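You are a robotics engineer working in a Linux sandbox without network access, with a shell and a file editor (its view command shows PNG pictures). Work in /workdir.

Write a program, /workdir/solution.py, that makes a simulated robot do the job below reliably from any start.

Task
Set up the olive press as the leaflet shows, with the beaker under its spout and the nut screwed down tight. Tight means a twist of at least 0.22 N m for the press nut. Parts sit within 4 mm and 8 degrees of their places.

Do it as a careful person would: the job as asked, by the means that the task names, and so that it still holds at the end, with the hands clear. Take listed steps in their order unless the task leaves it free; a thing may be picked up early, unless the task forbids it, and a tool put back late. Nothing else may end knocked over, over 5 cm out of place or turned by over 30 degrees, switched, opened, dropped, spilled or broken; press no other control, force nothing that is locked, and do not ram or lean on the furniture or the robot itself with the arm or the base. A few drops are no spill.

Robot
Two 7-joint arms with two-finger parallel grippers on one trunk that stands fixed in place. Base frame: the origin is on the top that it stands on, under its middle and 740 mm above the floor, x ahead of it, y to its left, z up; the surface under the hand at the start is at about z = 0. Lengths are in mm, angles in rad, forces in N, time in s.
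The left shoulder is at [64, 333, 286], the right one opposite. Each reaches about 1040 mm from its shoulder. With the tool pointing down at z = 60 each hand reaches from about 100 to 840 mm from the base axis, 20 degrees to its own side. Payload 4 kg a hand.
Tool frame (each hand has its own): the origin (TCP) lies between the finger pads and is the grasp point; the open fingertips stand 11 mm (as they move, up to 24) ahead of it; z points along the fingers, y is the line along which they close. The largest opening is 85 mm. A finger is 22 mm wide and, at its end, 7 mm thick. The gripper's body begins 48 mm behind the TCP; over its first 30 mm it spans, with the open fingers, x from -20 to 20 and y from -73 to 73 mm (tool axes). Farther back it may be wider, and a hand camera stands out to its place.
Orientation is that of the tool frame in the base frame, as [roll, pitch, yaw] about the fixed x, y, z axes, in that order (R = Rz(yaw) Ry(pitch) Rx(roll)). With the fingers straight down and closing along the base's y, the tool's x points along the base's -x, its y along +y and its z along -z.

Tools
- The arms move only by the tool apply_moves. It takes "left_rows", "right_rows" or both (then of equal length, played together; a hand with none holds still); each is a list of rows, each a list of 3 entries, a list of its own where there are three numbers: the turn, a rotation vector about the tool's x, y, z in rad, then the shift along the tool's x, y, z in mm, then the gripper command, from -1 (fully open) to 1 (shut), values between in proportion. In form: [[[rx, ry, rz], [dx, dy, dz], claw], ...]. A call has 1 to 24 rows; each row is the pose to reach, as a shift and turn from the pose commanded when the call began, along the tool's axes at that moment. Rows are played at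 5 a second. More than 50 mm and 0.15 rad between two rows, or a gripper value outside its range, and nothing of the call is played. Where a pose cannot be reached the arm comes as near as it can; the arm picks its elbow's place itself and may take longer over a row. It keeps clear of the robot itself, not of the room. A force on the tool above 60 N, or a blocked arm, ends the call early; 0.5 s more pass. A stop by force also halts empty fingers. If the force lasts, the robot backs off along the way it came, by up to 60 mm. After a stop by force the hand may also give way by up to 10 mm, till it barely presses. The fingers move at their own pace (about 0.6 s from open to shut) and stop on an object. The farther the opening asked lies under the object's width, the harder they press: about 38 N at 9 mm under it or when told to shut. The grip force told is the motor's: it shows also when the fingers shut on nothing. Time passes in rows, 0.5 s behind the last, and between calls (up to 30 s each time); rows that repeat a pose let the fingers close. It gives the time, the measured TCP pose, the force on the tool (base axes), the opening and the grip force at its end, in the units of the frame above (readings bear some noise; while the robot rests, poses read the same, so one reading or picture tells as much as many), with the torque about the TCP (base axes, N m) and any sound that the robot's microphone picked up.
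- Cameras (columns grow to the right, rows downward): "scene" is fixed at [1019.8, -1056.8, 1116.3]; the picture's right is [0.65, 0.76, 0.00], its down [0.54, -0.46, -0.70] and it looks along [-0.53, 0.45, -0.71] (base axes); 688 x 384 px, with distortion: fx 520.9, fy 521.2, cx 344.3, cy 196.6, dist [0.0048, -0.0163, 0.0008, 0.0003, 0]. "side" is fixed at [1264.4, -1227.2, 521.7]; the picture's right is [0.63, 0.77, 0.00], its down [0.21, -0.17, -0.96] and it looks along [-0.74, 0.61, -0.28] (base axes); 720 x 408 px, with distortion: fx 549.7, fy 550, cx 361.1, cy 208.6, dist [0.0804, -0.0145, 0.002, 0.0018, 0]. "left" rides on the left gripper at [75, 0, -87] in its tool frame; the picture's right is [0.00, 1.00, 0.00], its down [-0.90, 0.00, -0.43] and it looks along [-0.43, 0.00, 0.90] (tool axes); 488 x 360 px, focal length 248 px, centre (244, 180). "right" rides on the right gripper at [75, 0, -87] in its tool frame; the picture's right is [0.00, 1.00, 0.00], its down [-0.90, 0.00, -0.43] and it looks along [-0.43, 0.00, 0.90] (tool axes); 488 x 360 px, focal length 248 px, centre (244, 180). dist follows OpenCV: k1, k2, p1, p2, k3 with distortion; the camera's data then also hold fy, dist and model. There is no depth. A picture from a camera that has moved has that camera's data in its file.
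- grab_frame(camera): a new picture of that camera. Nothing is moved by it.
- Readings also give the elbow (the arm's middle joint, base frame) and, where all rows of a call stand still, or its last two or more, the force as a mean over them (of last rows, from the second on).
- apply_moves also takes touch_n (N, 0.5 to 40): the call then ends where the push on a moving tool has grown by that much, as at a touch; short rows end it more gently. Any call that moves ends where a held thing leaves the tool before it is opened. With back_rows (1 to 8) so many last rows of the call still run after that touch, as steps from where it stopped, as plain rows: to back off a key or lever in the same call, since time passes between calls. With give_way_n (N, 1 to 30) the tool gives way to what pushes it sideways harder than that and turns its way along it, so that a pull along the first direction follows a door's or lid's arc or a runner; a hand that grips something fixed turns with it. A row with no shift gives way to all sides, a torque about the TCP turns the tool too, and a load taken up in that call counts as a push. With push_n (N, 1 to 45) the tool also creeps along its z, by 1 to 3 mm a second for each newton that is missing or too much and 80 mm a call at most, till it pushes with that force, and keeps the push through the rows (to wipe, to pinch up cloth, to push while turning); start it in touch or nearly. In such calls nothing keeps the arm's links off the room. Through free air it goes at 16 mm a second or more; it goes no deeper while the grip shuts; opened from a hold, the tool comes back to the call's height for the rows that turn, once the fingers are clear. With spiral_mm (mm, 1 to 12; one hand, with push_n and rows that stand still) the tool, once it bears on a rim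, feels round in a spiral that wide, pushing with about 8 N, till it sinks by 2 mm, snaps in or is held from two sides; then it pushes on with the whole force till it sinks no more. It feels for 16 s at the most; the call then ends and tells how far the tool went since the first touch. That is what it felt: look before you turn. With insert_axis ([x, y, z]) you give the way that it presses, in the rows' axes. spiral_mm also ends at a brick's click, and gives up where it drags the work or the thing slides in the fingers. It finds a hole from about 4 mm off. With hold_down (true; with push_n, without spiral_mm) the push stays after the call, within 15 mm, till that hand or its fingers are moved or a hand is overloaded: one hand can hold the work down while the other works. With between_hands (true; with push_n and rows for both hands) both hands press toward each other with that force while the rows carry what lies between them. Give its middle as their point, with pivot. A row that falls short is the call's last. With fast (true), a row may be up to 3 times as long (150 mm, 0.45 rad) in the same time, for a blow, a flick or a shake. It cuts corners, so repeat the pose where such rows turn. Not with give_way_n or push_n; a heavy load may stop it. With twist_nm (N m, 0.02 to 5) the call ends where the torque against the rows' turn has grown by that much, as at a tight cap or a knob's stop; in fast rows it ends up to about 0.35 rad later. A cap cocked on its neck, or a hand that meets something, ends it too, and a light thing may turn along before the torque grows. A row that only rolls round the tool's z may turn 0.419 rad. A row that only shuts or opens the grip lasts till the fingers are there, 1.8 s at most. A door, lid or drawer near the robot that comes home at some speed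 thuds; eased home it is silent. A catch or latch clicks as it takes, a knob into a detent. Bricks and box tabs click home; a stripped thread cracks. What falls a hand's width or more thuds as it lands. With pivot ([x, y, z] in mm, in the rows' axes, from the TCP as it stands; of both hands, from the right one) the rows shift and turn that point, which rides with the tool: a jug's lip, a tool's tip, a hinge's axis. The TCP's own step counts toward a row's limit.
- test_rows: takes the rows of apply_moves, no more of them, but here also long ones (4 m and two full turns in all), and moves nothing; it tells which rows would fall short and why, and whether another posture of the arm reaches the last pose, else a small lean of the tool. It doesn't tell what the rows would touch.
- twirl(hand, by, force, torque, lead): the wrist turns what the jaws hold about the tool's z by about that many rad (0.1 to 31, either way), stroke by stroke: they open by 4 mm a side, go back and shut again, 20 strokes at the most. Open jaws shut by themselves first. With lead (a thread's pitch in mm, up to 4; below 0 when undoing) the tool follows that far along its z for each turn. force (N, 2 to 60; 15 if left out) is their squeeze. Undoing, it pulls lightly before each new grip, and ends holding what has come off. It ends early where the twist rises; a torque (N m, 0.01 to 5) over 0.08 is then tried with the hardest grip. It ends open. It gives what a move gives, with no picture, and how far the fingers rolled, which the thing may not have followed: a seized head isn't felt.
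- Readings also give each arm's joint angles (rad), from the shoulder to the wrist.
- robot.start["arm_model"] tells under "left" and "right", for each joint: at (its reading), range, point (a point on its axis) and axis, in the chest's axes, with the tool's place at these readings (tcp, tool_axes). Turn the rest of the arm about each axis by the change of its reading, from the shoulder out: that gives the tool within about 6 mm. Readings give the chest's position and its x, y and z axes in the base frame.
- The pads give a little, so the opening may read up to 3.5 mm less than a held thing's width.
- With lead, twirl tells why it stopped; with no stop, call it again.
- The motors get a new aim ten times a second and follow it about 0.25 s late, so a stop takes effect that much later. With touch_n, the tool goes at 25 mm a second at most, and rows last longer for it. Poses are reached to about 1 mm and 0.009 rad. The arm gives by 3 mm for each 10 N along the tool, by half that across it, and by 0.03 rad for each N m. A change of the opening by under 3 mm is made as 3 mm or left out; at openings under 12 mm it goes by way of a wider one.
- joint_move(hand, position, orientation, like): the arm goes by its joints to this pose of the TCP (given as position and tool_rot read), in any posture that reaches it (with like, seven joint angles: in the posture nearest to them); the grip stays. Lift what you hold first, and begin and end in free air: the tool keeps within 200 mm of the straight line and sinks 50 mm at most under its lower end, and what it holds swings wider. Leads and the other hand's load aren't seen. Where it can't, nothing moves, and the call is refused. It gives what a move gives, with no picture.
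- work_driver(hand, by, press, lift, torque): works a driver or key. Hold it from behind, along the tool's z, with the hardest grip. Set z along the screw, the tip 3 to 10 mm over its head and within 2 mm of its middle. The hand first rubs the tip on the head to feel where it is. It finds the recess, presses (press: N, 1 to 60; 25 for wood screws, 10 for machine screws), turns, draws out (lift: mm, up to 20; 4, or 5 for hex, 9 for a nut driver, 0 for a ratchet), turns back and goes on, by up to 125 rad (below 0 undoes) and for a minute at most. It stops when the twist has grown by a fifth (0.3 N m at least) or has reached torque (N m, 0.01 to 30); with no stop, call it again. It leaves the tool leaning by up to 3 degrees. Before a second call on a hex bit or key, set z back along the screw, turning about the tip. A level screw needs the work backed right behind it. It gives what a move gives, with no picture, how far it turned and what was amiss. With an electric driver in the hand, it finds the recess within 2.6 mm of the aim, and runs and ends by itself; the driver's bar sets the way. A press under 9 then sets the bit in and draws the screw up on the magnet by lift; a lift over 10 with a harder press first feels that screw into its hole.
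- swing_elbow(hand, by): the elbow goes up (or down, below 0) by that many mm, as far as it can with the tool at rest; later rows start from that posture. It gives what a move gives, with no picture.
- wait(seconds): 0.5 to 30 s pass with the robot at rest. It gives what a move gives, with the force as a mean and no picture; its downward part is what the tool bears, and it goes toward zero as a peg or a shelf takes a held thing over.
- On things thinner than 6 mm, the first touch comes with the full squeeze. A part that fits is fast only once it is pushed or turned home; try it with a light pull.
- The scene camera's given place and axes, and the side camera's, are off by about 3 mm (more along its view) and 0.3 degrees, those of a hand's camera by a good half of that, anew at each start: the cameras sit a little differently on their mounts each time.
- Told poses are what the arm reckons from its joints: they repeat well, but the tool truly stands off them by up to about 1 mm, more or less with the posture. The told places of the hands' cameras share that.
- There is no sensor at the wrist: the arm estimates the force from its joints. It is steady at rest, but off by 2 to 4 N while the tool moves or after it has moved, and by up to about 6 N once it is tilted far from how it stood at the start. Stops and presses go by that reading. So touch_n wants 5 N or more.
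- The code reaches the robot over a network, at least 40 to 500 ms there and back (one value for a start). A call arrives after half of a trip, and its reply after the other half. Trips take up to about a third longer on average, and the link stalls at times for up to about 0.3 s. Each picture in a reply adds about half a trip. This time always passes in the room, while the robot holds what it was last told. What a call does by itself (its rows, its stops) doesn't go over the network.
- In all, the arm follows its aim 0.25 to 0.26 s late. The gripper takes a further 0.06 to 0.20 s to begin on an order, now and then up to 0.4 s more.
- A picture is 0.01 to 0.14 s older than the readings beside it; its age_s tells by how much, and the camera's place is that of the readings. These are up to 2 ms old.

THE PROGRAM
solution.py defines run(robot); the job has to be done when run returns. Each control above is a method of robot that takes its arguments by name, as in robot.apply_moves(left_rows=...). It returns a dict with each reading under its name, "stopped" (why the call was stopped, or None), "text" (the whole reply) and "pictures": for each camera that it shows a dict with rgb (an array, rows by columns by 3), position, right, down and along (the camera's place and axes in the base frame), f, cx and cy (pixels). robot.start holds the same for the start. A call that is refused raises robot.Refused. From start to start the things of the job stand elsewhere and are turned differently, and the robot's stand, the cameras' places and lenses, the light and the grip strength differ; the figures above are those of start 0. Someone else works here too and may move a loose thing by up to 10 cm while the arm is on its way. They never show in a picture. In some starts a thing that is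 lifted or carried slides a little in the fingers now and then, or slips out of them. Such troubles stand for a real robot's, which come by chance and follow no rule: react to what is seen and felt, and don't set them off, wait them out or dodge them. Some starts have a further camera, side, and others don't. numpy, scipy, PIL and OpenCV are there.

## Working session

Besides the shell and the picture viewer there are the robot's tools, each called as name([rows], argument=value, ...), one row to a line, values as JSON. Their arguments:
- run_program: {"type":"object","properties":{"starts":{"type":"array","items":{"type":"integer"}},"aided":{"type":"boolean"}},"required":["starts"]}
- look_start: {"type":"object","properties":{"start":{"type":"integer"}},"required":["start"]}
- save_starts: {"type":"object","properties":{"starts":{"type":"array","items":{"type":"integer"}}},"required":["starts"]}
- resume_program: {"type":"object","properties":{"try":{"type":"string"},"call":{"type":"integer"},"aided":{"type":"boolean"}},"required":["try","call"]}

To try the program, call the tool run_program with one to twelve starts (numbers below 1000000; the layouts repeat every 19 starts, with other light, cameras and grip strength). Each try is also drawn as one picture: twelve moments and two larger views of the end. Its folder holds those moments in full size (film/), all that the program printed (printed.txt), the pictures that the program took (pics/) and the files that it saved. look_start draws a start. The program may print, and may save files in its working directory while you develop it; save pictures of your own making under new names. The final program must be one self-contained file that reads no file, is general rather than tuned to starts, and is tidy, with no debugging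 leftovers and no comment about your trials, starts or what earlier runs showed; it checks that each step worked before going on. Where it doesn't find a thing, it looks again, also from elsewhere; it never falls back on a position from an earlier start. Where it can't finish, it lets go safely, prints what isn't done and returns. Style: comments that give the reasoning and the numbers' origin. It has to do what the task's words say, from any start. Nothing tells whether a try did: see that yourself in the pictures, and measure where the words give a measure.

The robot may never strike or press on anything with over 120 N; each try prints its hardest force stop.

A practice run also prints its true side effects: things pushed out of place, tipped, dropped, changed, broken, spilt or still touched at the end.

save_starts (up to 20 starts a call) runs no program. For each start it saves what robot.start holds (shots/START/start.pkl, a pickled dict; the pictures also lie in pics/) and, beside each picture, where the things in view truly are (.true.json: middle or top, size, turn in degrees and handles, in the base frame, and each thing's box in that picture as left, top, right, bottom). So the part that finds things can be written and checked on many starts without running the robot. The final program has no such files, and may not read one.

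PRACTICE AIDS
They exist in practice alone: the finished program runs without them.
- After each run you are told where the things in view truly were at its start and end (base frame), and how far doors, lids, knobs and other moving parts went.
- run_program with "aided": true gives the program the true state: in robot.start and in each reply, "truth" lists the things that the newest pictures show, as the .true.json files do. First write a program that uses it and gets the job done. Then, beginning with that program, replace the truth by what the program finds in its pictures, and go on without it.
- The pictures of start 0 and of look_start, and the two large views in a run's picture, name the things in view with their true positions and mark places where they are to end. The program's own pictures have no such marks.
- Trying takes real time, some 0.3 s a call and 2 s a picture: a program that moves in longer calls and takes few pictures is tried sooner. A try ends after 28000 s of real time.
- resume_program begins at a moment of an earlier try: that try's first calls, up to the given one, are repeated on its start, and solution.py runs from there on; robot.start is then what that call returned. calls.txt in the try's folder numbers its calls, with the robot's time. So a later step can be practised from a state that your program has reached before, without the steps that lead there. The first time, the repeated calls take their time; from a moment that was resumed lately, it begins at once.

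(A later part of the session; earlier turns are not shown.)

```bash
cd /workdir && cat src/e_grasp.py
```

```text
# ----------------------------------------------------------------------------------------- grasps

@dataclass(eq=False)
class Grasp:
    tool: np.ndarray    # in the part's frame
    width: float
    slack: float        # how far each finger stands off the part on the way in
    cost: float

    @property
    def opening(self):
        return self.width + 2 * self.slack

    @property
    def release(self):
        return max(self.width + 4, 14)      # the gripper does not go straight to less than 12 mm


def pinch(place, heading, lean, width, slack=7.0, cost=0.0):
    """A grasp with the ends of the pads over place, and their lowest corner at its height."""
    rise = 11 * (np.cos(np.radians(lean)) + abs(np.sin(np.radians(lean))))
    tool = place @ shift(z=rise) @ pointing_down(heading, lean) @ shift(z=11 - tip_ahead(width))
    return Grasp(tool, width, slack, cost + abs(lean) / 60)


# A hand that stands upright beside the spindle meets it with its links, so most grasps lean.
GRASPS = {
    BEAKER: [pinch(shift(z=24), 0, lean, 56) for lean in (0, 20)],
    # The inner pad bears on its edges in the mat's hole, 15 mm from the middle, and any more lean would
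    # wedge the mat out. The hand clears the spindle best if that stands 33 degrees off the pads' line.
    MAT: [pinch(turn('z', 33 * side) @ shift(36.2, 0, 4.5), 90 * side * camera, 30 * camera, 41.6, slack=6)
          for side in (-1, 1) for camera in (-1, 1)],
    # The inner finger has to stay above the mats, which end 34 mm under the rim.
    BASKET: [pinch(turn('z', STAVE * stave) @ shift(67.7, 0, 55), heading, lean, 7.5, cost=0.6 * abs(stave))
             for stave in range(-2, 3) for heading in (-90, 90) for lean in (20, 32, 45)],
    # The higher the camera, the less it sees of the staple's legs.
    STAPLE: [pinch(shift(0, y, 32), 90, lean, 34, slack=6, cost=lean / 20) for y in (-3, 0, 3) for lean in (-15, 0, 15, 30)],
    PLATE: [pinch(shift(x, 0, 15), heading, lean, 7.2) for x in (37, 41) for heading in (0, 180) for lean in (-11, 0, 11)],
    # Off the block's middle, the inner finger finds room between the spindle and a plate's fin.
    BLOCK: [pinch(shift(x, 0, 12), 0, lean, 24, slack=6) for x in (-15.5, 15.5) for lean in (-25, 25, 38)],
    DISC: [pinch(shift(z=8), 0, 0, 32)],
    NUT: [pinch(shift(z=4), 0, 0, 34)],
}


def pinches(kind):
    """Where a fallen part can be held: a frame in the upright part's, with y across the pads, and the width.

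    Where it can be, it is pinched along the line about which it has to be turned back.
    """
    lying, on_edge = turn('z', bearing(kind.rest[1]) - 90), turn('x', 90)
    if kind.whole is BASKET:    # an end stave with its lug, a stave near that by the rim, or from rim to foot
        return [(turn('z', side * STAVE * stave + 90) @ shift(3 * side, -radius, z), width) for side in (-1, 1)
                for stave, radius, z, width in ((4, 77.2, 56, 26.4), (3, 67.7, 68, 7.5))] + [(shift(62, 0, 40) @ on_edge, 80)]
    if kind.whole is NUT and abs(kind.rest[2, 2]) < 0.5:
        return [(shift(0, 3, 11) @ on_edge, 22)]
    place, width = {BEAKER: (shift(z=24), 55), STAPLE: (shift(0, 12.5, 38), 34), PLATE: (shift(31.4, 0, 6), 59),
                    BLOCK: (shift(-25, 0, 12), 24), DISC: (shift(z=2), 76), NUT: (shift(z=6), 34)}[kind.whole]
    return [(place @ lying, width)]


@cache
def grasps(kind):
    """For a fallen part: each of its pinches from all sides that are open to the hand."""
    if kind in GRASPS:
        return GRASPS[kind]
    found = []
    for (place, width), heading, lean in itertools.product(pinches(kind), (0, 180), range(0, 360, 15)):
        tool = kind.rest @ place @ pointing_down(heading, lean) @ shift(z=11 - tip_ahead(width))
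        grasp = Grasp(tool, width, min(5, (WIDEST - width) / 2), 1 + tool[2, 2])
        if tool[2, 2] < -0.3 and room(tool, grasp.opening, kind.mesh.skin) > 1:
            found.append(grasp)
    return found


def alike(pose, period):
    """The poses in which a part with that period looks just as it does at pose."""
    return [pose @ turn('z', angle) for angle in np.arange(0, 360, period or 15)]


def room(tool, opening, cloud):
    """The least distance from the hand to the points or the table, below 0 where they enter it."""
    boxes = hand_boxes(opening)
    points = moved(inv(tool), cloud)
    points[:, 1] = abs(points[:, 1])
    points = points[(abs(points[:, 0]) < 115) & (points[:, 1] < 90) & (points[:, 2] < 40)]
    beyond = np.maximum(boxes[:, None, ::2] - points, points - boxes[:, None, 1::2])
    distances = norm(np.maximum(beyond, 0), axis=2) + np.minimum(beyond.max(2), 0)
    # The table's height is known far better than the place of anything on it.
    return min(distances.min(initial=20), 3 * moved(tool, merged(hand_solids(boxes))[0])[:, 2].min())


@dataclass(eq=False)
class Plan:
    arm: Arm
    thing: Thing
    grasp: Grasp
    opening: float
    spin: np.ndarray            # which of the thing's like poses the grasp counts from
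    goal: np.ndarray
    merit: float
    origin: np.ndarray = None   # where the thing was taken from
    held: np.ndarray = None     # its pose in the tool frame while it is in the fingers

    @property
    def pick(self):
        return self.thing.pose @ self.spin @ self.grasp.tool

    @property
    def place(self):
        return self.goal @ self.grasp.tool

    def clear(self, tool):
        """From where the hand comes to tool: from above, or along its fingers if the part has fallen over."""
        return shift(z=32) @ tool if self.thing.kind in GRASPS else tool @ shift(z=-45)


def plans(scene, arms, things, goals):
    """The ways to bring one of the things to one of the goals."""
    kind = things[0].kind
    clearing = SPINDLE_TOP + 25 - goals[0][2, 3] if goals[0][2, 3] > 50 else LOWEST

    def near(thing, pose):
        cloud = scene.cloud(thing)
        return cloud[norm(cloud[:, :2] - pose[:2, 3], axis=1) < 280]

    def best(arm, grasp, poses, rise, merit):
        eases = [min(arm.ease(shift(z=z) @ pose @ grasp.tool) for z in (0, rise)) for pose in poses]
        rated = [(merit(pose @ grasp.tool), np.interp(ease, [2, 12, 25], [0, 2.5, 3]), pose)
                 for pose, ease in zip(poses, eases) if ease > 2]
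        # The hand's boxes are a little larger than the hand, and a loose neighbour gives way.
        return sorted([(a + b, pose) for a, b, pose in rated if a > -3], key=lambda entry: -entry[0])[:2]

    for thing in things:
        here, there = near(thing, thing.pose), near(thing, goals[0])
        for arm, grasp in itertools.product(arms, grasps(kind)):
            opening = grasp.opening if thing.pose[2, 3] < 50 else grasp.release    # the press leaves no room for more
            places = best(arm, grasp, goals, clearing, lambda tool: min(room(tool, grasp.release, there), 5))
            picks = places and best(arm, grasp, alike(thing.pose, kind.period), LOWEST,
                                    lambda tool: np.interp(room(tool, opening, here), [-30, 3, 12], [-30, 3, 6]))
            for (a, start), (b, goal) in itertools.product(picks, places):
                yield Plan(arm, thing, grasp, opening, inv(thing.pose) @ start, goal, a + b - grasp.cost)
```

```bash
cd /workdir && cat src/f_job.py
```

```text
# -------------------------------------------------------------------------------------------- job

# Seen from 400 mm, these points cover the table: each with the arm that looks at it.
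SURVEY = [('left', 280, 120), ('left', 380, -80), ('left', 180, -80),
          ('right', 350, -420), ('right', 380, -680), ('right', 180, -680)]
PARKED = {'left': shift(350, 330, 400) @ pointing_down(0), 'right': shift(350, -740, 400) @ pointing_down(-55)}
HAND_POINTS = Mesh(hand_solids(hand_boxes(WIDEST)[[0, 2, 4, 6, 8, 9, 10]])).skin[::25]
MAT_ASIDE = 11.0    # so far off the middle a mat leaves room for a finger beside the spindle
NUT_SEAT = TRAY_FLOOR + 124     # the top of the thrust disc
CRANK = 36.0        # at this radius the shut fingers fit between the nut's hub and the balls of its bar
TIGHT = 0.55        # N m: still over 0.22 if the force reads 4 N high and bears on the fingers' inner edge

# The leaflet's steps in their order: the parts, and their places over the middle of the tray's floor.
# The heights add up from the parts: mats 23, plates 12, blocks 24.
STEPS = [
    ('beaker', BEAKER, [shift(BEAKER_RING, 0, BOARD_TOP - TRAY_FLOOR)]),
    ('lower mat', MAT, [shift()]),
    ('upper mat', MAT, [shift(z=23)]),
    ('basket', BASKET, [turn('z', 180), shift()]),
    ('staples', STAPLE, [shift(0, y, LUG[2] - STAPLE_DEPTH) for y in (LUG[1], -LUG[1])]),
    ('half plates', PLATE, [shift(z=46) @ turn('z', angle) for angle in (180, 0)]),
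    ('lower blocks', BLOCK, [shift(0, y, 58) for y in (31, -31)]),
    ('upper blocks', BLOCK, [turn('z', 90) @ shift(0, y, 82) for y in (31, -31)]),
    ('thrust disc', DISC, [shift(z=106)]),
    ('nut', NUT, [shift(z=SPINDLE_TOP - 6.5 - TRAY_FLOOR)])]     # the spindle's tip has no thread


@dataclass(eq=False)
class Place:
    step: int
    kind: Kind
    pose: np.ndarray
    thing: Thing = None     # what has been put there
    tries: int = 0

    @property
    def period(self):
        return 0 if self.kind is NUT else self.kind.period

    @property
    def misfit(self):
        """By how much the worst point of the thing lies off."""
        relative = inv(self.pose) @ self.thing.pose
        yaw = bearing(relative[:, 0])
        spin = round(yaw / self.period) * self.period if self.period else yaw
        points = self.kind.mesh.points
        # Heights are measured less well, and what a part lies on sees to them. With a staple it is the
        # other way round: the lugs see to its place, and its head may lean as far as they let it.
        weights = [0.6, 0.6, 0.9] if self.kind is STAPLE else [1, 1, 0.8]
        return norm((moved(relative @ turn('z', -spin), points) - points) * weights, axis=1).max()

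    @property
    def filled(self):
        """4 mm are allowed, and a measurement from three sides errs by well under 1 mm."""
        return self.thing is not None and self.misfit < (3.5 if self.tries > 2 else 3)

    def receive(self, thing):
        self.thing, thing.kind, thing.loose = thing, self.kind, False


def attempt(action, *arguments):
    """Tells whether the action went through."""
    try:
        action(*arguments)
    except Setback as setback:
        print(f'Setback: {setback}.')
        return False
    return True


class Job:
    def __init__(self, robot):
        self.robot, self.scene = robot, Scene()
        self.arms = {name: Arm(robot, name) for name in ('right', 'left')}
        self.arm = self.arms['right']   # the one at work
        self.plan = None                # the carry under way
        self.misses = Counter()         # how often an arm has failed with a grasp
        self.places = []

    @property
    def press(self):
        return self.scene.all(PRESS)[0].pose

    # ---------------------------------------------------------------------------- getting about

    def route(self, arm, start, end, thing=None, held=None):
        """A part is carried low, so that it has not far to fall if it slips."""
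        if thing is None:
            return arm.route(start, end, HAND_POINTS, self.scene.cloud()[::6], LOWEST)
        body = np.vstack([HAND_POINTS, moved(held, thing.kind.mesh.skin[::12])])
        return arm.route(start, end, body, self.scene.cloud(thing)[::6], 25)

    def park(self, arm):
        if apart(arm.pose, PARKED[arm.name])[0] > 20:
            arm.travel(self.route(arm, arm.pose, PARKED[arm.name]))

    def use(self, arm):
        """Only one arm at a time is over the parts."""
        for other in self.arms.values():
            if other is not arm:
                self.park(other)
        self.arm = arm

    def reaches(self, arm, end, *onward):
        """Sets that arm to work, and tells whether it can get to end and along the legs after that."""
        self.use(arm)
        return arm.can_follow(self.route(arm, arm.pose, end), *onward)

    def withdraw(self):
        self.arm.go(self.route(self.arm, self.arm.pose, self.arm.pose)[:1], pace=15)
        self.arm.grip(WIDEST)

    def view(self, name, point, distance, heading=0, lean=0):
        """A list with a picture of point, empty if that arm cannot get there. heading counts from its reach."""
        arm, point = self.arms[name], np.array(point, float)
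        pose = viewing(point, distance, pointing_down(bearing(point - arm.shoulder) + heading, lean))
        if not self.reaches(arm, pose):
            return []
        arm.travel(self.route(arm, arm.pose, pose))
        return [arm.picture()]

    # ---------------------------------------------------------------------------------- looking

    def prepare(self):
        """Finds the press, and learns from it and from the fingers how each camera sits."""
        for arm in self.arms.values():
            arm.grip(WIDEST)
            arm.mount = calibrate([arm.picture()])[0]
        for name, x, y in SURVEY[3:] + SURVEY[:3]:
            self.scene.discover(PRESS, self.view(name, (x, y, 0), 400))
            if not self.scene.lacks(PRESS):
                break
        else:
            raise Setback('the press was not found')
        press, = self.scene.all(PRESS)
        # Errors of the mount turn with the hand, so views from all round tell them from the press's.
        views = {'right': [(-120, 0), (0, 0), (120, 0)], 'left': [(130, -15), (0, 25), (-130, -15)]}
        for name, arm in self.arms.items():
            tray = moved(press.pose, np.array([20, 0, TRAY_FLOOR]))
            mount, seen, share = calibrate(sum((self.view(name, tray, 330, *view) for view in views[name]), []), press.pose)
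            if share < SURE:
                raise Setback(f'the {name} camera did not make out the press')
            if name == 'right':
                press.pose = shift(*seen[:2, 3]) @ turn('z', bearing(seen[:, 0]))
            arm.mount, arm.offset = mount, shift(*(press.pose - seen)[:3, 3])
            arm.pose = arm.offset @ arm.pose
        self.places = [Place(step, kind, press.pose @ shift(z=TRAY_FLOOR) @ pose)
                       for step, (_, kind, poses) in enumerate(STEPS) for pose in poses]
        self.survey()

    def survey(self):
        pictures = sum((self.view(name, (x, y, 0), 400) for name, x, y in SURVEY), [])
        # One more, toward the back, for the leaflet and what stands close before it.
        self.scene.review(pictures + self.view('right', (100, -640, 80), 340, 75, -15))

    def lacking(self):
        return [kind for kind in STOCK if kind is not LEAFLET and self.scene.lacks(kind)]

    def search(self, x, y):
        """Looks for what has gone: on the table round x, y, then on top of the things there, then all over."""
        name = self.arm.name
        pictures = sum((self.view(name, (x, y + aside, 0), 360) for aside in (-70, 70)), [])
        self.scene.review(pictures)
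        for kind in self.scene.dropped.intersection(self.lacking()):
            closer = sum((self.view(name, (x, y, 60), 300, heading) for heading in (-90, 90)), [])
            self.scene.discover(kind, pictures + closer, self.scene.floors())
        if self.lacking():
            self.survey()

    def inspect(self, place, pictures, fresh):
        """Measures the part at place, from two more sides if it seems amiss. Tells whether it is there."""
        thing, expected, spread = place.thing, place.thing.pose, [(1, 1, 0.4, 0.4, 0.4, 1), (5, 5, 2.5, 2.5, 2.5, 5)]
        thing.pose, share = self.scene.sight(thing, pictures, spread, 0.2 if fresh else 0.5, track)
        if share is None and not fresh or share and share > SURE and place.misfit < 2.2:
            return True
        thing.pose = expected
        pictures = sum((self.view('right', thing.middle, 300, heading) for heading in (-60, 60)), pictures)
        thing.pose, share = self.scene.sight(thing, pictures, spread, 0.2, track)
        if not share or share < SURE:
            print(f'Setback: the {thing.kind.name} is not where it was put.')
            self.scene.lose(thing)
            place.thing = None
        return place.thing is not None

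    # ------------------------------------------------------------------------ picking and placing

    def choose(self, things, goals):
        """The best plan that an arm can follow, if there is one."""
        options = plans(self.scene, self.arms.values(), things, goals) if goals else []
        for plan in sorted(options, key=lambda plan: 1.5 * self.misses[plan.arm, plan.grasp] - plan.merit)[:30]:
            carry = self.route(plan.arm, plan.pick, plan.place, plan.thing, inv(plan.pick) @ plan.thing.pose)
            if self.reaches(plan.arm, plan.pick, carry):
                return plan
        return None

    def sidestep(self, thing, pose):
        """The shift that takes a thing at pose out from under the spout, which overhangs the beaker by 13 mm."""
        under = thing.kind is BEAKER and apart(pose, self.press @ shift(BEAKER_RING, 0, BOARD_TOP))[0] < 30
        return shift(*22 * under * self.press[:3, 0])

    def take(self, plan):
        arm, thing = plan.arm, plan.thing
        arm.travel(self.route(arm, arm.pose, plan.clear(plan.pick))[:-1])
        planned, space = thing.pose, room(plan.pick, plan.opening, self.scene.cloud(thing))
        self.scene.review([arm.picture()])
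        if (thing not in self.scene.things or apart(thing.pose, planned)[0] > 6
                or room(plan.pick, plan.opening, self.scene.cloud(thing)) < min(space - 3, 1)):
            raise Setback(f'the {thing.kind.name} or something near it has been moved')
        self.plan, pick = plan, plan.pick
        arm.grip(plan.opening)
        ready = plan.clear(pick)
        arm.go([shift(z=arm.pose[2, 3] - ready[2, 3]) @ ready, ready, pick], pace=5, touch_n=TOUCH)
        arm.grip(0)
        plan.origin, plan.held = thing.pose @ plan.spin, inv(plan.grasp.tool)
        outside = self.sidestep(thing, plan.origin)
        arm.go([shift(z=3) @ pick, shift(z=3) @ outside @ pick, shift(z=30) @ outside @ pick], pace=6, touch_n=2 * TOUCH)
        self.check_load()

    def holding(self):
        return self.plan is not None and self.plan.held is not None and self.arm.opening > 3

    def check_load(self):
        """Measures how the part sits in the fingers. Returns the tool pose that puts it at its goal."""
        arm, plan, thing = self.arm, self.plan, self.plan.thing
        picture = arm.picture()
        if not self.holding():
            raise Setback(f'the {thing.kind.name} is not in the fingers')
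        # One picture tells distance poorly, so the fit is left only the ways in which a part can move in
        # the fingers: it may sink, and it may swing between the pads by as much as it hangs beside them.
        pads = shift(*moved(arm.pose, np.array([0, 0, tip_ahead(arm.opening) - 8]))) @ turn('z', bearing(arm.pose[:, 1]))
        thing.pose = arm.pose @ plan.held
        swing = 1 + norm(thing.middle[:2] - pads[:2, 3]) / 6
        thing.pose, share = track(thing.kind.mesh, thing.pose, [picture],
                                  [(0.4, 0.4, 0.5, 0.7, 0.7, 0.7), (0.6, 0.4, 4, swing, 0.8 * swing, 3)],
                                  self.scene.others(thing), pads)
        if share < SURE:
            raise Setback(f'the {thing.kind.name} does not sit in the fingers as it should')
        plan.held = inv(arm.pose) @ thing.pose
        tool, cloud = plan.goal @ inv(plan.held), self.scene.cloud(thing)
        if room(tool, plan.grasp.release, cloud) < min(0, room(plan.place, plan.grasp.release, cloud) - 2):
            raise Setback(f'the {thing.kind.name} has slid too far for the hand to get in with it')
        return tool

    def set_down(self):
        """Brings the part to its goal, with a look at it high above that and one just before it lands."""
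        arm, plan, thing = self.arm, self.plan, self.plan.thing
        outside = self.sidestep(thing, plan.goal)
        arm.travel(self.route(arm, arm.pose, outside @ plan.goal @ inv(plan.held), thing, plan.held)[:-1], pace=30)
        # If it catches, it is tried to either side along the pads, where its place is the least sure.
        for aside in 0, 2.5, -2.5:
            aside = shift(*aside * np.cross(arm.pose[:3, 1], [0, 0, 1]))
            tool = aside @ self.check_load()
            if arm.move([shift(z=arm.pose[2, 3] - tool[2, 3]) @ outside @ tool, shift(z=4) @ outside @ tool, shift(z=4) @ tool],
                        pace=4, touch_n=TOUCH):
                tool = aside @ self.check_load()
                arm.move([shift(z=0.5) @ tool], pace=1, touch_n=TOUCH)      # no push: under it the mats may skid
            if arm.pose[2, 3] < tool[2, 3] + 3.5 or not self.holding():
                return
            arm.go([shift(z=8) @ arm.pose], pace=4)
        raise Setback(f'the {thing.kind.name} catches on something')

    def let_go(self, pose):
        """Leaves the part, which is taken to lie at pose."""
        arm, plan = self.arm, self.plan
        arm.grip(max(plan.grasp.release, arm.opening + 4))
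        plan.thing.pose, self.plan = pose, None
        arm.go([plan.clear(arm.pose)], pace=5)
        self.withdraw()

    def put_back(self):
        """Returns the part to where it was taken from, level if the hand has room for that."""
        arm, plan, thing = self.arm, self.plan, self.plan.thing
        tool = plan.origin @ inv(plan.held)
        if min(room(tool, plan.grasp.release, self.scene.cloud(thing)), arm.ease(tool)) < 0:
            tool = plan.origin @ plan.grasp.tool
        outside = self.sidestep(thing, arm.pose @ plan.held)
        arm.move([outside @ arm.pose], pace=4, touch_n=TOUCH)
        arm.travel(self.route(arm, arm.pose, tool, thing, plan.held)[:-1], pace=30)
        arm.move([shift(z=-3) @ tool], pace=3, touch_n=TOUCH)
        self.let_go(plan.origin)

    def centre_mat(self, place):
        """Pushes the mat home with the edges of both fingers, which leave it no way to roll off.

        Tells whether a hand could get behind it.
        """
        mat, gap = place.thing, 24
        way = (mat.pose - place.pose)[:3, 3]
        aside = shift(*place.pose[:3, 3]) @ turn('z', bearing(way))
        # The arm gives by 1 mm. At this height a leaning finger stays above the rim of the tray.
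        rim = aside @ shift(np.sqrt(57 ** 2 - (gap / 2) ** 2) - 1, 0, 16)
        back = shift(*aside[:3, 0] * (norm(way[:2]) + 5))
        options = [rim @ pointing_down(heading, lean) @ shift(11 if heading == 0 else -11, 0, -tip_ahead(gap))
                   for heading, lean in ((0, 0), (0, -15), (180, 15), (180, 30))]
        cloud = self.scene.cloud(mat)

        def merit(option):
            arm, tool = option
            return min(room(tool, gap, cloud), room(back @ tool, gap, cloud), 4) + min(arm.ease(tool), 15) / 3 + (arm is self.arm)

        for arm, end in sorted(itertools.product(self.arms.values(), options), key=merit, reverse=True):
            start = back @ end
            if self.reaches(arm, start, [end]):
                break
        else:
            return False
        arm.travel(self.route(arm, arm.pose, start)[:-1])
        arm.grip(gap)
        arm.go([shift(z=25) @ start], pace=15)
        arm.go([start], pace=4, touch_n=TOUCH)
        arm.move([end], pace=1.5, touch_n=12)
        arm.go([start, shift(z=30) @ start], pace=6)
        mat.pose = place.pose
        self.withdraw()
        return True

    # ------------------------------------------------------------------------------------ steps

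    def goals(self, place):
        """The poses at which a part for that place may be let go."""
        pose = place.pose
        if place.kind is STAPLE:    # its legs have under 2 mm of play in the lugs, so it goes where they are
            lugs = np.vstack([moved(half.pose, np.array([LUG, LUG * np.array([1, -1, 1])])) for half in self.scene.all(BASKET)])
            one, other = lugs[np.argsort(norm(lugs - pose[:3, 3], axis=1))[:2]]
            pose = shift(*(one + other)[:2] / 2, pose[2, 3]) @ turn('z', bearing(one - other))
        goals = alike(pose, place.period)
        if place.kind is MAT:       # it must clear the tray's two ribs, and leave the hand room behind it for the push
            away = pose[:3, 3] - self.arms['right'].shoulder
            return [goal @ shift(MAT_ASIDE) for goal in goals if abs(goal[:, 0] @ pose[:, 1]) < 0.3 and goal[:3, 0] @ away > 0]
        if place.kind is NUT:       # the wrist has to have the first turn of it in hand
            return [goal for goal in goals if all(arm.posture(goal @ GRASPS[NUT][0].tool)[2] > 0 for arm in self.arms.values())]
        return goals

    def free_spot(self, thing):
        """Poses all round on a bare spot of the table, toward the press, as there either arm can get at it."""
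        spots = np.mgrid[240:420:20, -720:240:20].reshape(2, -1).T
        space = cdist(spots, self.scene.cloud(thing)[::6, :2]).min(1)
        halfway = (thing.pose + self.press)[:2, 3] / 2
        wanted = norm(np.ptp(thing.kind.mesh.points, axis=0)) / 2 + 50
        return alike(shift(*spots[np.argmax(np.minimum(space, wanted) - norm(spots - halfway, axis=1) / 12)]), 30)

    def relocate(self, thing, goals):
        """Makes a part ready for the goals: stands it up, or else moves it to where the hand can get at it."""
        kind, spot = thing.kind, self.free_spot(thing)

        def turned(angle):
            pose = turn('y', -angle) @ shift(*-kind.mesh.points.mean(0))
            pose = shift(z=-moved(pose, kind.mesh.points)[:, 2].min()) @ pose
            return [goal @ pose for goal in spot]

        # Turned back by well over a half of the way, it topples upright by itself.
        tipped = np.degrees(np.arccos(kind.rest[2, 2]))
        aims = [goals] if goals else [turned(angle) for angle in np.arange(tipped, 0.58 * tipped, -15)]
        plan = None if goals else next(filter(None, (self.choose([thing], aim) for aim in aims)), None)
        plan = plan or self.choose([thing], [
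            pose for pose in turned(0)
            if any(any(plans(self.scene, self.arms.values(), [Thing(kind, pose)], aim)) for aim in aims)])
        if not plan:
            raise Setback(f'no arm can move the {kind.name}')
        self.take(plan)
        self.set_down()
        self.let_go(plan.goal)
        self.scene.lose(thing)
        self.search(*spot[0][:2, 3])

    def fill(self, place):
        """Brings a part to the place, or sets right the one that lies there."""
        if place.thing and place.kind is MAT and self.centre_mat(place):
            return
        things = [place.thing] if place.thing else [thing for thing in self.scene.all(place.kind) if thing.loose]
        if not things:
            raise Setback(f'no {place.kind.name} is in sight')
        # One that lies on something else may be in the way, so it goes first; one that has fallen over goes last.
        highest = max(thing.pose[2, 3] for thing in things)
        things = [thing for thing in things if thing.pose[2, 3] > highest - 4]
        things = [thing for thing in things if thing.kind is place.kind] or things[:1]
        kind = things[0].kind
        direct = kind is place.kind or place.kind is STAPLE     # a staple cannot stand, so it goes straight in
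        goals = [goal @ inv(kind.rest) for goal in self.goals(place) if direct]
        plan = self.choose(things, goals)
        if not plan:
            self.relocate(things[0], goals)
            return
        self.take(plan)
        self.set_down()
        place.receive(plan.thing)
        pose = plan.goal @ kind.rest
        if place.kind is NUT and self.holding():    # a part of a turn under a light push starts it on the thread
            self.arm.move([self.arm.pose @ turn('z', angle) for angle in (75, 150)], push_n=6)
            pose = shift(*pose[:3, 3]) @ turn('z', bearing((self.arm.pose @ plan.held)[:, 0]))
        self.let_go(pose)

    def free_hand(self, place=None):
        """Leaves the hand open and above the parts, whatever it was at. Tells whether a part has fallen."""
        plan = self.plan
        fell = plan is not None and plan.held is not None and not self.holding()
        if self.holding():
            self.misses[plan.arm, plan.grasp] += 1
            self.put_back()
        elif fell:
            self.misses[plan.arm, plan.grasp] += 0.3    # it may have been chance
            self.arm.grip(plan.grasp.release)           # in case it still hangs on a finger
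            last = self.arm.pose @ plan.held @ plan.thing.kind.rest
            if place and norm((last - place.pose)[:2, 3]) < 20:     # it may well have dropped into its place
                place.receive(plan.thing)
                plan.thing.pose = shift(*last[:2, 3], place.pose[2, 3]) @ turn('z', bearing(last[:, 0]))
            else:
                self.scene.lose(plan.thing)
        elif plan:
            self.misses[plan.arm, plan.grasp] += 1
            self.arm.move([plan.clear(self.arm.pose)], pace=5)
        self.plan = None
        self.withdraw()
        return fell

    def take_stock(self, place, amiss):
        """Sees what has come of a try at the place, and looks for whatever has gone astray."""
        fell = amiss and self.free_hand(place)
        for other in self.places:
            if other.thing not in self.scene.things:
                other.thing = None
        pictures = [self.arm.picture()]
        top = max((other.step for other in self.places if other.thing), default=0)
        for other in self.places:
            # A part that falls may knock the beaker or what lies uppermost in the press.
            if other.thing and (other.step == place.step or fell and other.step in (0, top)):
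                amiss |= not self.inspect(other, pictures, other is place or fell)
        if amiss:
            self.search(*pictures[0].tool[:2, 3])

    def assemble(self):
        """Works at the first place that is not seen to be filled, until there is none."""
        while place := next((place for place in self.places if not place.filled), None):
            if place.tries == 12:
                raise Setback(f'the {place.kind.name} could not be brought to its place')
            place.tries += 1
            amiss = not attempt(self.fill, place)
            if not (attempt(self.take_stock, place, amiss) or attempt(self.take_stock, place, True)):
                raise Setback('the hand cannot get clear')

    def tighten(self, nut):
        """Winds the nut down by its bar with the shut fingers, until it bears a twist of TIGHT."""
        arm, spindle = self.arms['right'], shift(*self.press[:2, 3], NUT_SEAT + 4 + tip_ahead(0))
        attitude = pointing_down(bearing(spindle[:3, 3] - arm.shoulder))

        def at(angle):
            return spindle @ turn('z', angle) @ shift(CRANK) @ turn('z', -angle) @ attitude

        angle = bearing(nut.pose[:, 0]) + 90
        if not self.reaches(arm, at(angle), [at(angle - step) for step in range(30, 720, 30)]):
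            raise Setback('the arm cannot go round the spindle')
        arm.travel(self.route(arm, arm.pose, at(angle))[:-1])
        arm.grip(0)
        arm.go([at(angle)], pace=4, touch_n=TOUCH)
        unloaded, twist = arm.force, 0
        for _ in range(4):
            # The thread's lead is 2 mm, so the 11 mm down to the disc take under six turns.
            if arm.move([at(angle - step) for step in np.arange(7.5, 7 * 360, 7.5)], pace=10, touch_n=12):
                break
            # A stop may be a false alarm. The arm gives 1 mm to 2 N, so a firm nut answers this with 25 N.
            angle = bearing((arm.pose - spindle)[:, 3])
            arm.move([at(angle - 12), at(angle - 24)], pace=2)
            arm.read(self.robot.wait(seconds=1))
            twist = np.cross((arm.pose - spindle)[:3, 3], arm.force - unloaded)[2] / 1000
            angle = bearing((arm.pose - spindle)[:, 3])
            if twist > TIGHT:
                break
        arm.move([at(angle + 20), at(angle + 40)], pace=6)
        self.withdraw()
        # The fingers' edge met the bar some 25 degrees ahead of their middle.
        nut.pose = shift(*spindle[:2, 3], NUT_SEAT) @ turn('z', angle - 25)
        pictures = self.view('right', nut.middle, 200)
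        nut.pose, share = self.scene.sight(nut, pictures, [(0.5, 0.5, 0.5, 0.5, 0.5, 4), (0.5, 0.5, 5, 1, 1, 12)], 0.2, track)
        if twist < TIGHT or not share or share < SURE or nut.pose[2, 3] > NUT_SEAT + 3:
            raise Setback('the nut did not come down tight on the disc')

    def finish(self):
        self.free_hand()
        for arm in self.arms.values():
            self.park(arm)


def run(robot):
    job = Job(robot)
    try:
        job.prepare()
        job.assemble()
        job.inspect(job.places[0], [], True)    # the beaker has stood beside all that work
        job.assemble()
        job.tighten(*job.scene.all(NUT))
        print('The press is set up and its nut is tight.')
    except (Setback, robot.Refused) as setback:
        undone = [name for step, (name, _, poses) in enumerate(STEPS)
                  if sum(place.step == step and place.filled for place in job.places) < len(poses)]
        print(f'Stopped: {setback}. Not done: {", ".join(undone + ["tightening"])}.')
    try:
        job.finish()
    except (Setback, robot.Refused) as setback:
        print(f'The arms are not parked: {setback}.')
```

```bash
cd /workdir && cat src/a_geom.py
```

```text
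"""Sets up the olive press as its leaflet shows.

The parts are found with the hand cameras: a plan view of each is matched against the picture, and
its edges are then fitted in 3D. Every part is looked at again before it is picked, measured in the
fingers before it is set down, and measured once more where it lies. Grasps, and the arm that makes
them, are chosen by the room that the hand has at both ends of the carry.

Lengths are in mm, forces in N, angles in degrees unless they come from or go to the robot.
A pose is a 4 x 4 matrix in the base frame.
"""
import itertools
from collections import Counter
from contextlib import suppress
from dataclasses import dataclass
from functools import cache, cached_property

import cv2
import numpy as np
from numpy.linalg import inv, norm
from scipy.spatial.distance import cdist
from scipy.spatial.transform import Rotation


# ------------------------------------------------------------------------------------------ poses

def shift(x=0.0, y=0.0, z=0.0):
    pose = np.eye(4)
    pose[:3, 3] = x, y, z
    return pose


def screw(motion):
    """The pose for a shift (mm) and a rotation vector (rad), given as six numbers."""
    pose = shift(*motion[:3])
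    pose[:3, :3] = Rotation.from_rotvec(motion[3:]).as_matrix()
    return pose


def unscrew(pose):
    return np.r_[pose[:3, 3], Rotation.from_matrix(pose[:3, :3]).as_rotvec()]


def turn(axis, degrees):
    return screw(np.r_[0, 0, 0, np.eye(3)['xyz'.index(axis)] * np.radians(degrees)])


def moved(pose, points):
    return points @ pose[:3, :3].T + pose[:3, 3]


def wrap(degrees):
    return (degrees + 180) % 360 - 180


def bearing(vector):
    return np.degrees(np.arctan2(vector[1], vector[0]))


def apart(a, b):
    """Distance and angle between two poses."""
    motion = unscrew(inv(a) @ b)
    return norm(motion[:3]), np.degrees(norm(motion[3:]))


def pointing_down(heading, lean=0.0):
    """The tool with its camera side toward heading. A lean above 0 raises the camera side."""
    return turn('z', heading) @ turn('x', 180) @ turn('y', lean)


# ----------------------------------------------------------------------------------------- shapes

def prism(corners, bottom, top, pose=np.eye(4), hub=None):
    """Corners run anticlockwise and are all in sight of hub. Returns points and triangles."""
    corners = np.array(corners, float)
    hub = corners.mean(0) if hub is None else hub
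    n = len(corners)
    points = np.vstack([np.c_[corners, np.full(n, bottom)], np.c_[corners, np.full(n, top)],
                        [[*hub, bottom], [*hub, top]]])
    i = np.arange(n)
    j, low = (i + 1) % n, np.full(n, 2 * n)
    faces = [(i, j, j + n), (i, j + n, i + n), (j, i, low), (i + n, j + n, low + 1)]
    return moved(pose, points), np.vstack([np.column_stack(face) for face in faces])


def box(x0, x1, y0, y1, z0, z1, pose=np.eye(4)):
    return prism([(x0, y0), (x1, y0), (x1, y1), (x0, y1)], z0, z1, pose)


def lathe(profile, sides=48, pose=np.eye(4)):
    """Turns an anticlockwise profile of (radius, z) about z. Returns points and triangles."""
    radius, z = np.array(profile, float).T
    radius = np.maximum(radius, 1e-3) * (1 + (np.pi / sides) ** 2 / 3)  # keeps the mean radius
    angle = np.arange(sides) * 2 * np.pi / sides
    points = np.stack([np.outer(radius, np.cos(angle)), np.outer(radius, np.sin(angle)),
                       np.outer(z, np.ones(sides))], -1).reshape(-1, 3)
    ring, i = np.mgrid[:len(z), :sides].reshape(2, -1)
    a, b, j = ring * sides, (ring + 1) % len(z) * sides, (i + 1) % sides
    return moved(pose, points), np.vstack([np.c_[a + i, a + j, b + j], np.c_[a + i, b + j, b + i]])


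def tube(inner, outer, bottom, top, sides=32, pose=np.eye(4)):
    return lathe([(inner, bottom), (outer, bottom), (outer, top), (inner, top)], sides, pose)


def merged(solids):
    starts = np.cumsum([0] + [len(points) for points, _ in solids])
    return (np.vstack([points for points, _ in solids]),
            np.vstack([faces + start for (_, faces), start in zip(solids, starts)]))


class Mesh:
    """Closed solids, with their edges for matching and points on their skin for keeping clear."""

    def __init__(self, solids):
        self.points, self.faces = merged(solids)
        a, b, c = self.points[self.faces].transpose(1, 0, 2)
        cross = np.cross(b - a, c - a)
        self.areas = norm(cross, axis=1) / 2
        self.normals = cross / (2 * self.areas[:, None] + 1e-12)
        # Each edge of a closed solid belongs to two triangles, which sorting puts side by side.
        ends = np.sort(self.faces[:, [0, 1, 1, 2, 2, 0]].reshape(-1, 2), axis=1)
        order = np.lexsort(ends.T)
        self.edges, self.sides = ends[order[::2]], order.reshape(-1, 2) // 3
        self.sharp = np.einsum('ij,ij->i', *self.normals[self.sides.T]) < 0.75  # bends by over 40

    @cached_property
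    def skin(self):
        """Things come closest at their edges, so those get a point every 1.5 mm, faces far fewer."""
        rim, _ = along(self.points[self.edges[self.sharp]], 1.5)
        random = np.random.default_rng(0)
        chosen = random.choice(len(self.faces), int(self.areas.sum() / 30), p=self.areas / self.areas.sum())
        mix = random.dirichlet([1, 1, 1], len(chosen))
        return np.vstack([rim, np.einsum('ij,ijk->ik', mix, self.points[self.faces[chosen]])])

    @cached_property
    def plan(self):
        """Points on the edges that show from straight above, and their directions."""
        above = turn('x', 180) @ shift(z=-1e4)
        points, directions = along(self.contour(above), 2.0)
        shown = ~hidden(points, self.front(above)) & (abs(directions[:, 2]) < 0.9)
        return moved(inv(above), points[shown]), directions[shown] @ above[:3, :3]

    def facing(self, pose):
        """Which triangles face an eye at the origin when the mesh stands at pose."""
        return np.einsum('ij,ij->i', self.normals, self.points[self.faces[:, 0]] - inv(pose)[:3, 3]) < 0

    def front(self, pose):
        return moved(pose, self.points)[self.faces[self.facing(pose)]]

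    def contour(self, pose):
        """The lines of its silhouette and of the sharp edges that face that eye."""
        one, other = self.facing(pose)[self.sides.T]
        return moved(pose, self.points)[self.edges[(one != other) | one & self.sharp]]


def hidden(points, triangles):
    """Which points lie behind any of the triangles, for an eye at the origin that these face."""
    a, b, c = triangles.transpose(1, 0, 2)
    normal = np.cross(b - a, c - a)
    behind = points @ normal.T < np.einsum('ij,ij->i', normal, a) - 0.15 * norm(normal, axis=1)
    for start, end in ((a, b), (b, c), (c, a)):
        behind &= points @ np.cross(start, end).T <= 0
    return behind.any(1)


def along(lines, spacing, lengths=None):
    """Evenly spaced points on lines (n x 2 x 3), and the direction of the line at each."""
    spans = lines[:, 1] - lines[:, 0]
    lengths = norm(spans, axis=1) if lengths is None else lengths
    ends = np.cumsum(lengths)
    marks = np.arange(spacing / 2, lengths.sum(), spacing)
    line = np.minimum(np.searchsorted(ends, marks), len(lines) - 1)
    points = lines[line, 1] - spans[line] * ((ends[line] - marks) / lengths[line])[:, None]
    return points, spans[line] / norm(spans[line], axis=1, keepdims=True)


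# The sizes below were measured in close pictures of the parts. Each part has its origin on its
# underside: halves on the axis of the whole, with their body toward +x, others in their middle.

TABLE = (-40.0, 530.0, -1000.0, 350.0)    # x and y of the table's top, as far as parts are sought
BOARD_TOP, TRAY_FLOOR, SPINDLE_TOP = 15.3, 75.4, 216.5
BEAKER_RING = 128.4         # from the spindle to the middle of the ring under the spout
STAVE = 19.4                # degrees from one stave of the basket to the next
LUG = (12.0, 82.5, 68.0)    # the mouth of a basket half's lug
STAPLE_DEPTH = 26.0         # how far a staple's legs go into the lugs, or into the sockets of its rest


def press_solids():
    """The origin is on the table under the spindle, with x toward the spout."""
    tray = [(0, 70), (92, 70), (92, 83), (89, 83), (89, TRAY_FLOOR), (0, TRAY_FLOOR)]
    spindle = [(0, TRAY_FLOOR), (6.8, TRAY_FLOOR), (6.8, 211), (5.1, SPINDLE_TOP), (0, SPINDLE_TOP)]
    return ([box(-100, 185, -105, 105, 0, BOARD_TOP), lathe(tray, 64), lathe(spindle, 16),
             tube(29, 33, BOARD_TOP, BOARD_TOP + 0.1, pose=shift(BEAKER_RING)),
             box(91, 113.5, -10.5, 10.5, 68, 77)]
            + [box(74.5, 80.5, -6, 6, TRAY_FLOOR, 82, turn('z', a)) for a in (0, 55, 125, 180, 235, 305)]
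            + [box(-2, 2, y - 5, y + 5, TRAY_FLOOR, 82) for y in (-68, 68)])


def mat_solids():
    """A ring of 21 to 57 mm radius and 23 mm height, its edges rounded by 3 mm."""
    corners = [(54, 3, -90), (54, 20, 0), (24, 20, 90), (24, 3, 180)]
    return [lathe([(r + 3 * np.cos(a), z + 3 * np.sin(a)) for r, z, start in corners
                   for a in np.radians(start + np.arange(0, 91, 30))], 36)]


def basket_solids():
    staves = [box(64, 71.5, -9.7, 9.7, 0, 80, turn('z', STAVE * i)) for i in range(-4, 5)]
    return staves + [tube(4.8, 7.2, 40, LUG[2], 16, shift(LUG[0], y)) for y in (-LUG[1], LUG[1])]


def staple_solids():
    """Its head measures 34 x 8 x 18, but the rounded edges show a little inside that."""
    leg = [(0, 0), (0.8, 0), (2, 2.5), (2, 28.3), (0, 28.3)]
    return [lathe(leg, 12, shift(x)) for x in (-LUG[0], LUG[0])] + [box(-16.7, 16.7, -3.7, 3.7, 28.3, 45.7)]


def rest_solids():
    return [box(-26, 26, -50, 50, 0, 11)] + [tube(4.5, 8.8, 11, 40, 16, shift(x, y))
                                             for x in (-12, 12) for y in (-28, 28)]


def plate_solids():
    rim = [(61 * np.cos(a), 61 * np.sin(a)) for a in np.radians(np.linspace(-88.4, 88.4, 25))]
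    notch = [(1.7, 9.4), (7, 9.4), (10, 4), (10, -4), (7, -9.4), (1.7, -9.4)]
    return [prism(rim + notch, 0, 12, hub=(14, 0)), box(25, 49, -3.6, 3.6, 12, 32)]


def nut_solids():
    ball = [(8 * np.cos(a), 58.5 + 8 * np.sin(a)) for a in np.radians(np.linspace(-55, 90, 7))]
    return [tube(7.4, 17, 0, 22)] + [lathe([(0, 16), (4.5, 16)] + ball, 12, shift(z=13) @ turn('y', a))
                                     for a in (-90, 90)]


SHEET = turn('z', 90) @ turn('x', 60)   # the leaflet leans back by 30 degrees; x is across, y up it


def leaflet_solids():
    """The origin is the middle of its foot. Its twelve frames and its plan count as edges too."""
    frames = [(103 * i, 103 * i + 103, 90 * j + 7, 90 * j + 97) for i in range(-2, 2) for j in range(3)]
    return ([box(-214, 214, 0, 312, -2, 0, SHEET), box(128, 179, 14, 83, 0.1, 0.2, SHEET)]
            + [box(*frame, 0, 0.1, SHEET) for frame in frames])


def hand_boxes(opening):
    """The hand as boxes (x0, x1, y0, y1, z0, z1) in the tool frame, for the side y > 0."""
    # The fingers swing on links of 57.5 mm, so their tips go from 11 to 24 mm ahead as they shut.
    tip = tip_ahead(opening)
    face = opening / 2
    return np.array([
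        (-11, 11, face, face + 7.5, tip - 40, tip),                 # pad
        (-7.5, 7.5, face, face + 13, tip - 40, tip - 8),            # rib behind the pad
        (-19.5, 19.5, face, face + 15, -48, tip - 39),              # knuckle
        (-13.5, 13.5, face, face + 32, -48, tip - 40),              # outer link, in three steps
        (-13.5, 13.5, 0, min(face + 48, 73), -64, -48),
        (-13.5, 13.5, 0, 64 + opening / 9, -100, -64),
        (-20, 20, 0, max(face + 15, 42), -78, -48),                 # palm
        (-32, 32, 0, 42, -105, -78),
        (-46, 46, 0, 46, -340, -105),                               # wrist
        (-56, -33, 0, 17, -122, -84),                               # plug
        (30, 98, 0, 16, -130, -84),                                 # camera on its bracket
        (35, 83, 0, 46, -170, -140)])                               # the wrist's own camera


def tip_ahead(opening):
    return np.sqrt(57.5 ** 2 - (opening / 2 - 5.65) ** 2) - 33


def hand_solids(boxes):
    return [box(x0, x1, *sorted((side * y0, side * y1)), z0, z1)
            for x0, x1, y0, y1, z0, z1 in boxes for side in (-1, 1)]


@dataclass(eq=False)
class Kind:
    name: str
    mesh: Mesh
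    period: float   # it looks the same again after this turn; 0 if it is round
    colour: object  # a hue in degrees as Picture.likeness reckons it, 'dark' or 'grey'
    spots: list     # points on top of it that show this colour
    doubles: tuple = ()     # turns after which most of its edges match again
    whole: object = None    # for a part that has fallen over: its kind when upright,
    rest: object = None     # and the pose of that in this one's frame

    def __post_init__(self):
        if self.whole is None:
            self.whole, self.rest = self, np.eye(4)

    def fallen(self, tilt, spin, spots, period=360):
        """The part spun about its own z and then tipped toward +x. spots are in the part's frame."""
        rest = turn('y', tilt) @ turn('z', spin)
        rest = shift(z=-moved(rest, self.mesh.points)[:, 2].min()) @ rest
        return Kind(self.name, Mesh([(moved(rest, self.mesh.points), self.mesh.faces)]), period, self.colour,
                    moved(rest, np.array(spots, float)), (), self, rest)


def around(radius, z):
    return [(radius, 0, z), (0, radius, z), (-radius, 0, z), (0, -radius, z)]


PRESS = Kind('press', Mesh(press_solids()), 360, 8, around(45, TRAY_FLOOR))
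LEAFLET = Kind('leaflet', Mesh(leaflet_solids()), 360, 42,
               moved(SHEET, np.array([(137, 26, 0), (170, 26, 0), (45, 26, 0), (84, 41, 0)])))
REST = Kind('staple rest', Mesh(rest_solids()), 180, 45, [(21, 0, 11), (-21, 0, 11), (0, 45, 11), (0, -45, 11)])
BEAKER = Kind('beaker', Mesh([lathe([(0, 0), (23, 0), (26, 3), (28, 46), (25, 46), (24, 4), (0, 4)])]),
              0, 'grey', around(26.5, 46))
MAT = Kind('mat', Mesh(mat_solids()), 0, 71, around(39, 23))
BASKET = Kind('basket half', Mesh(basket_solids()), 360, 52, [(68, 0, 80), (36, 57, 80), (36, -57, 80)], (-STAVE, STAVE))
STAPLE = Kind('staple', Mesh(staple_solids()), 180, 'grey', [(0, 0, 46), (10, 0, 46), (-10, 0, 46)])
PLATE = Kind('half plate', Mesh(plate_solids()), 360, 42, [(16, 0, 12), (15, 42, 12), (15, -42, 12)])
BLOCK = Kind('block', Mesh([box(-42, 42, -12, 12, 0, 24)]), 180, 60, [(0, 0, 24), (34, 0, 24), (-34, 0, 24)])
DISC = Kind('thrust disc', Mesh([lathe([(8, 0), (38, 0), (38, 6), (16, 6), (16, 18), (8, 18)])]),
            0, 8, around(29, 6))
NUT = Kind('nut', Mesh(nut_solids()), 180, 'dark', [(0, 12, 22), (0, -12, 22), (58, 0, 19), (-58, 0, 19)])


# The other ways in which a part that has slipped from the fingers can come to rest.
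FALLEN = [
    BEAKER.fallen(87.3, 0, [(-27, 0, 25), (-26.3, 0, 10), (-27.7, 0, 40)]),
    BASKET.fallen(90, 0, [(64, 0, 40), (50, 40, 40), (50, -40, 40)]),
    BASKET.fallen(90, 180, [(71.5, 0, 38), (56, 45, 38), (56, -45, 38)]),
    STAPLE.fallen(90, 90, [(0, 3.7, 37), (10, 3.7, 37), (-10, 3.7, 37)]),
    *(PLATE.fallen(161, spin, [(30, 0, 0), (43, 0, 0), (15, 42, 0), (15, -42, 0)]) for spin in (-90, 90)),
    BLOCK.fallen(90, 0, [(-42, 0, 12), (-42, 7, 12), (-42, -7, 12)], 90),
    DISC.fallen(180, 0, around(24, 0), 0),
    NUT.fallen(180, 0, [(0, 12, 0), (0, -12, 0), (58, 0, 6), (-58, 0, 6)], 180),
    *(NUT.fallen(90, spin, [(0, 17, 11), (30, 4, 13), (-30, 4, 13)]) for spin in (81, 99))]
```

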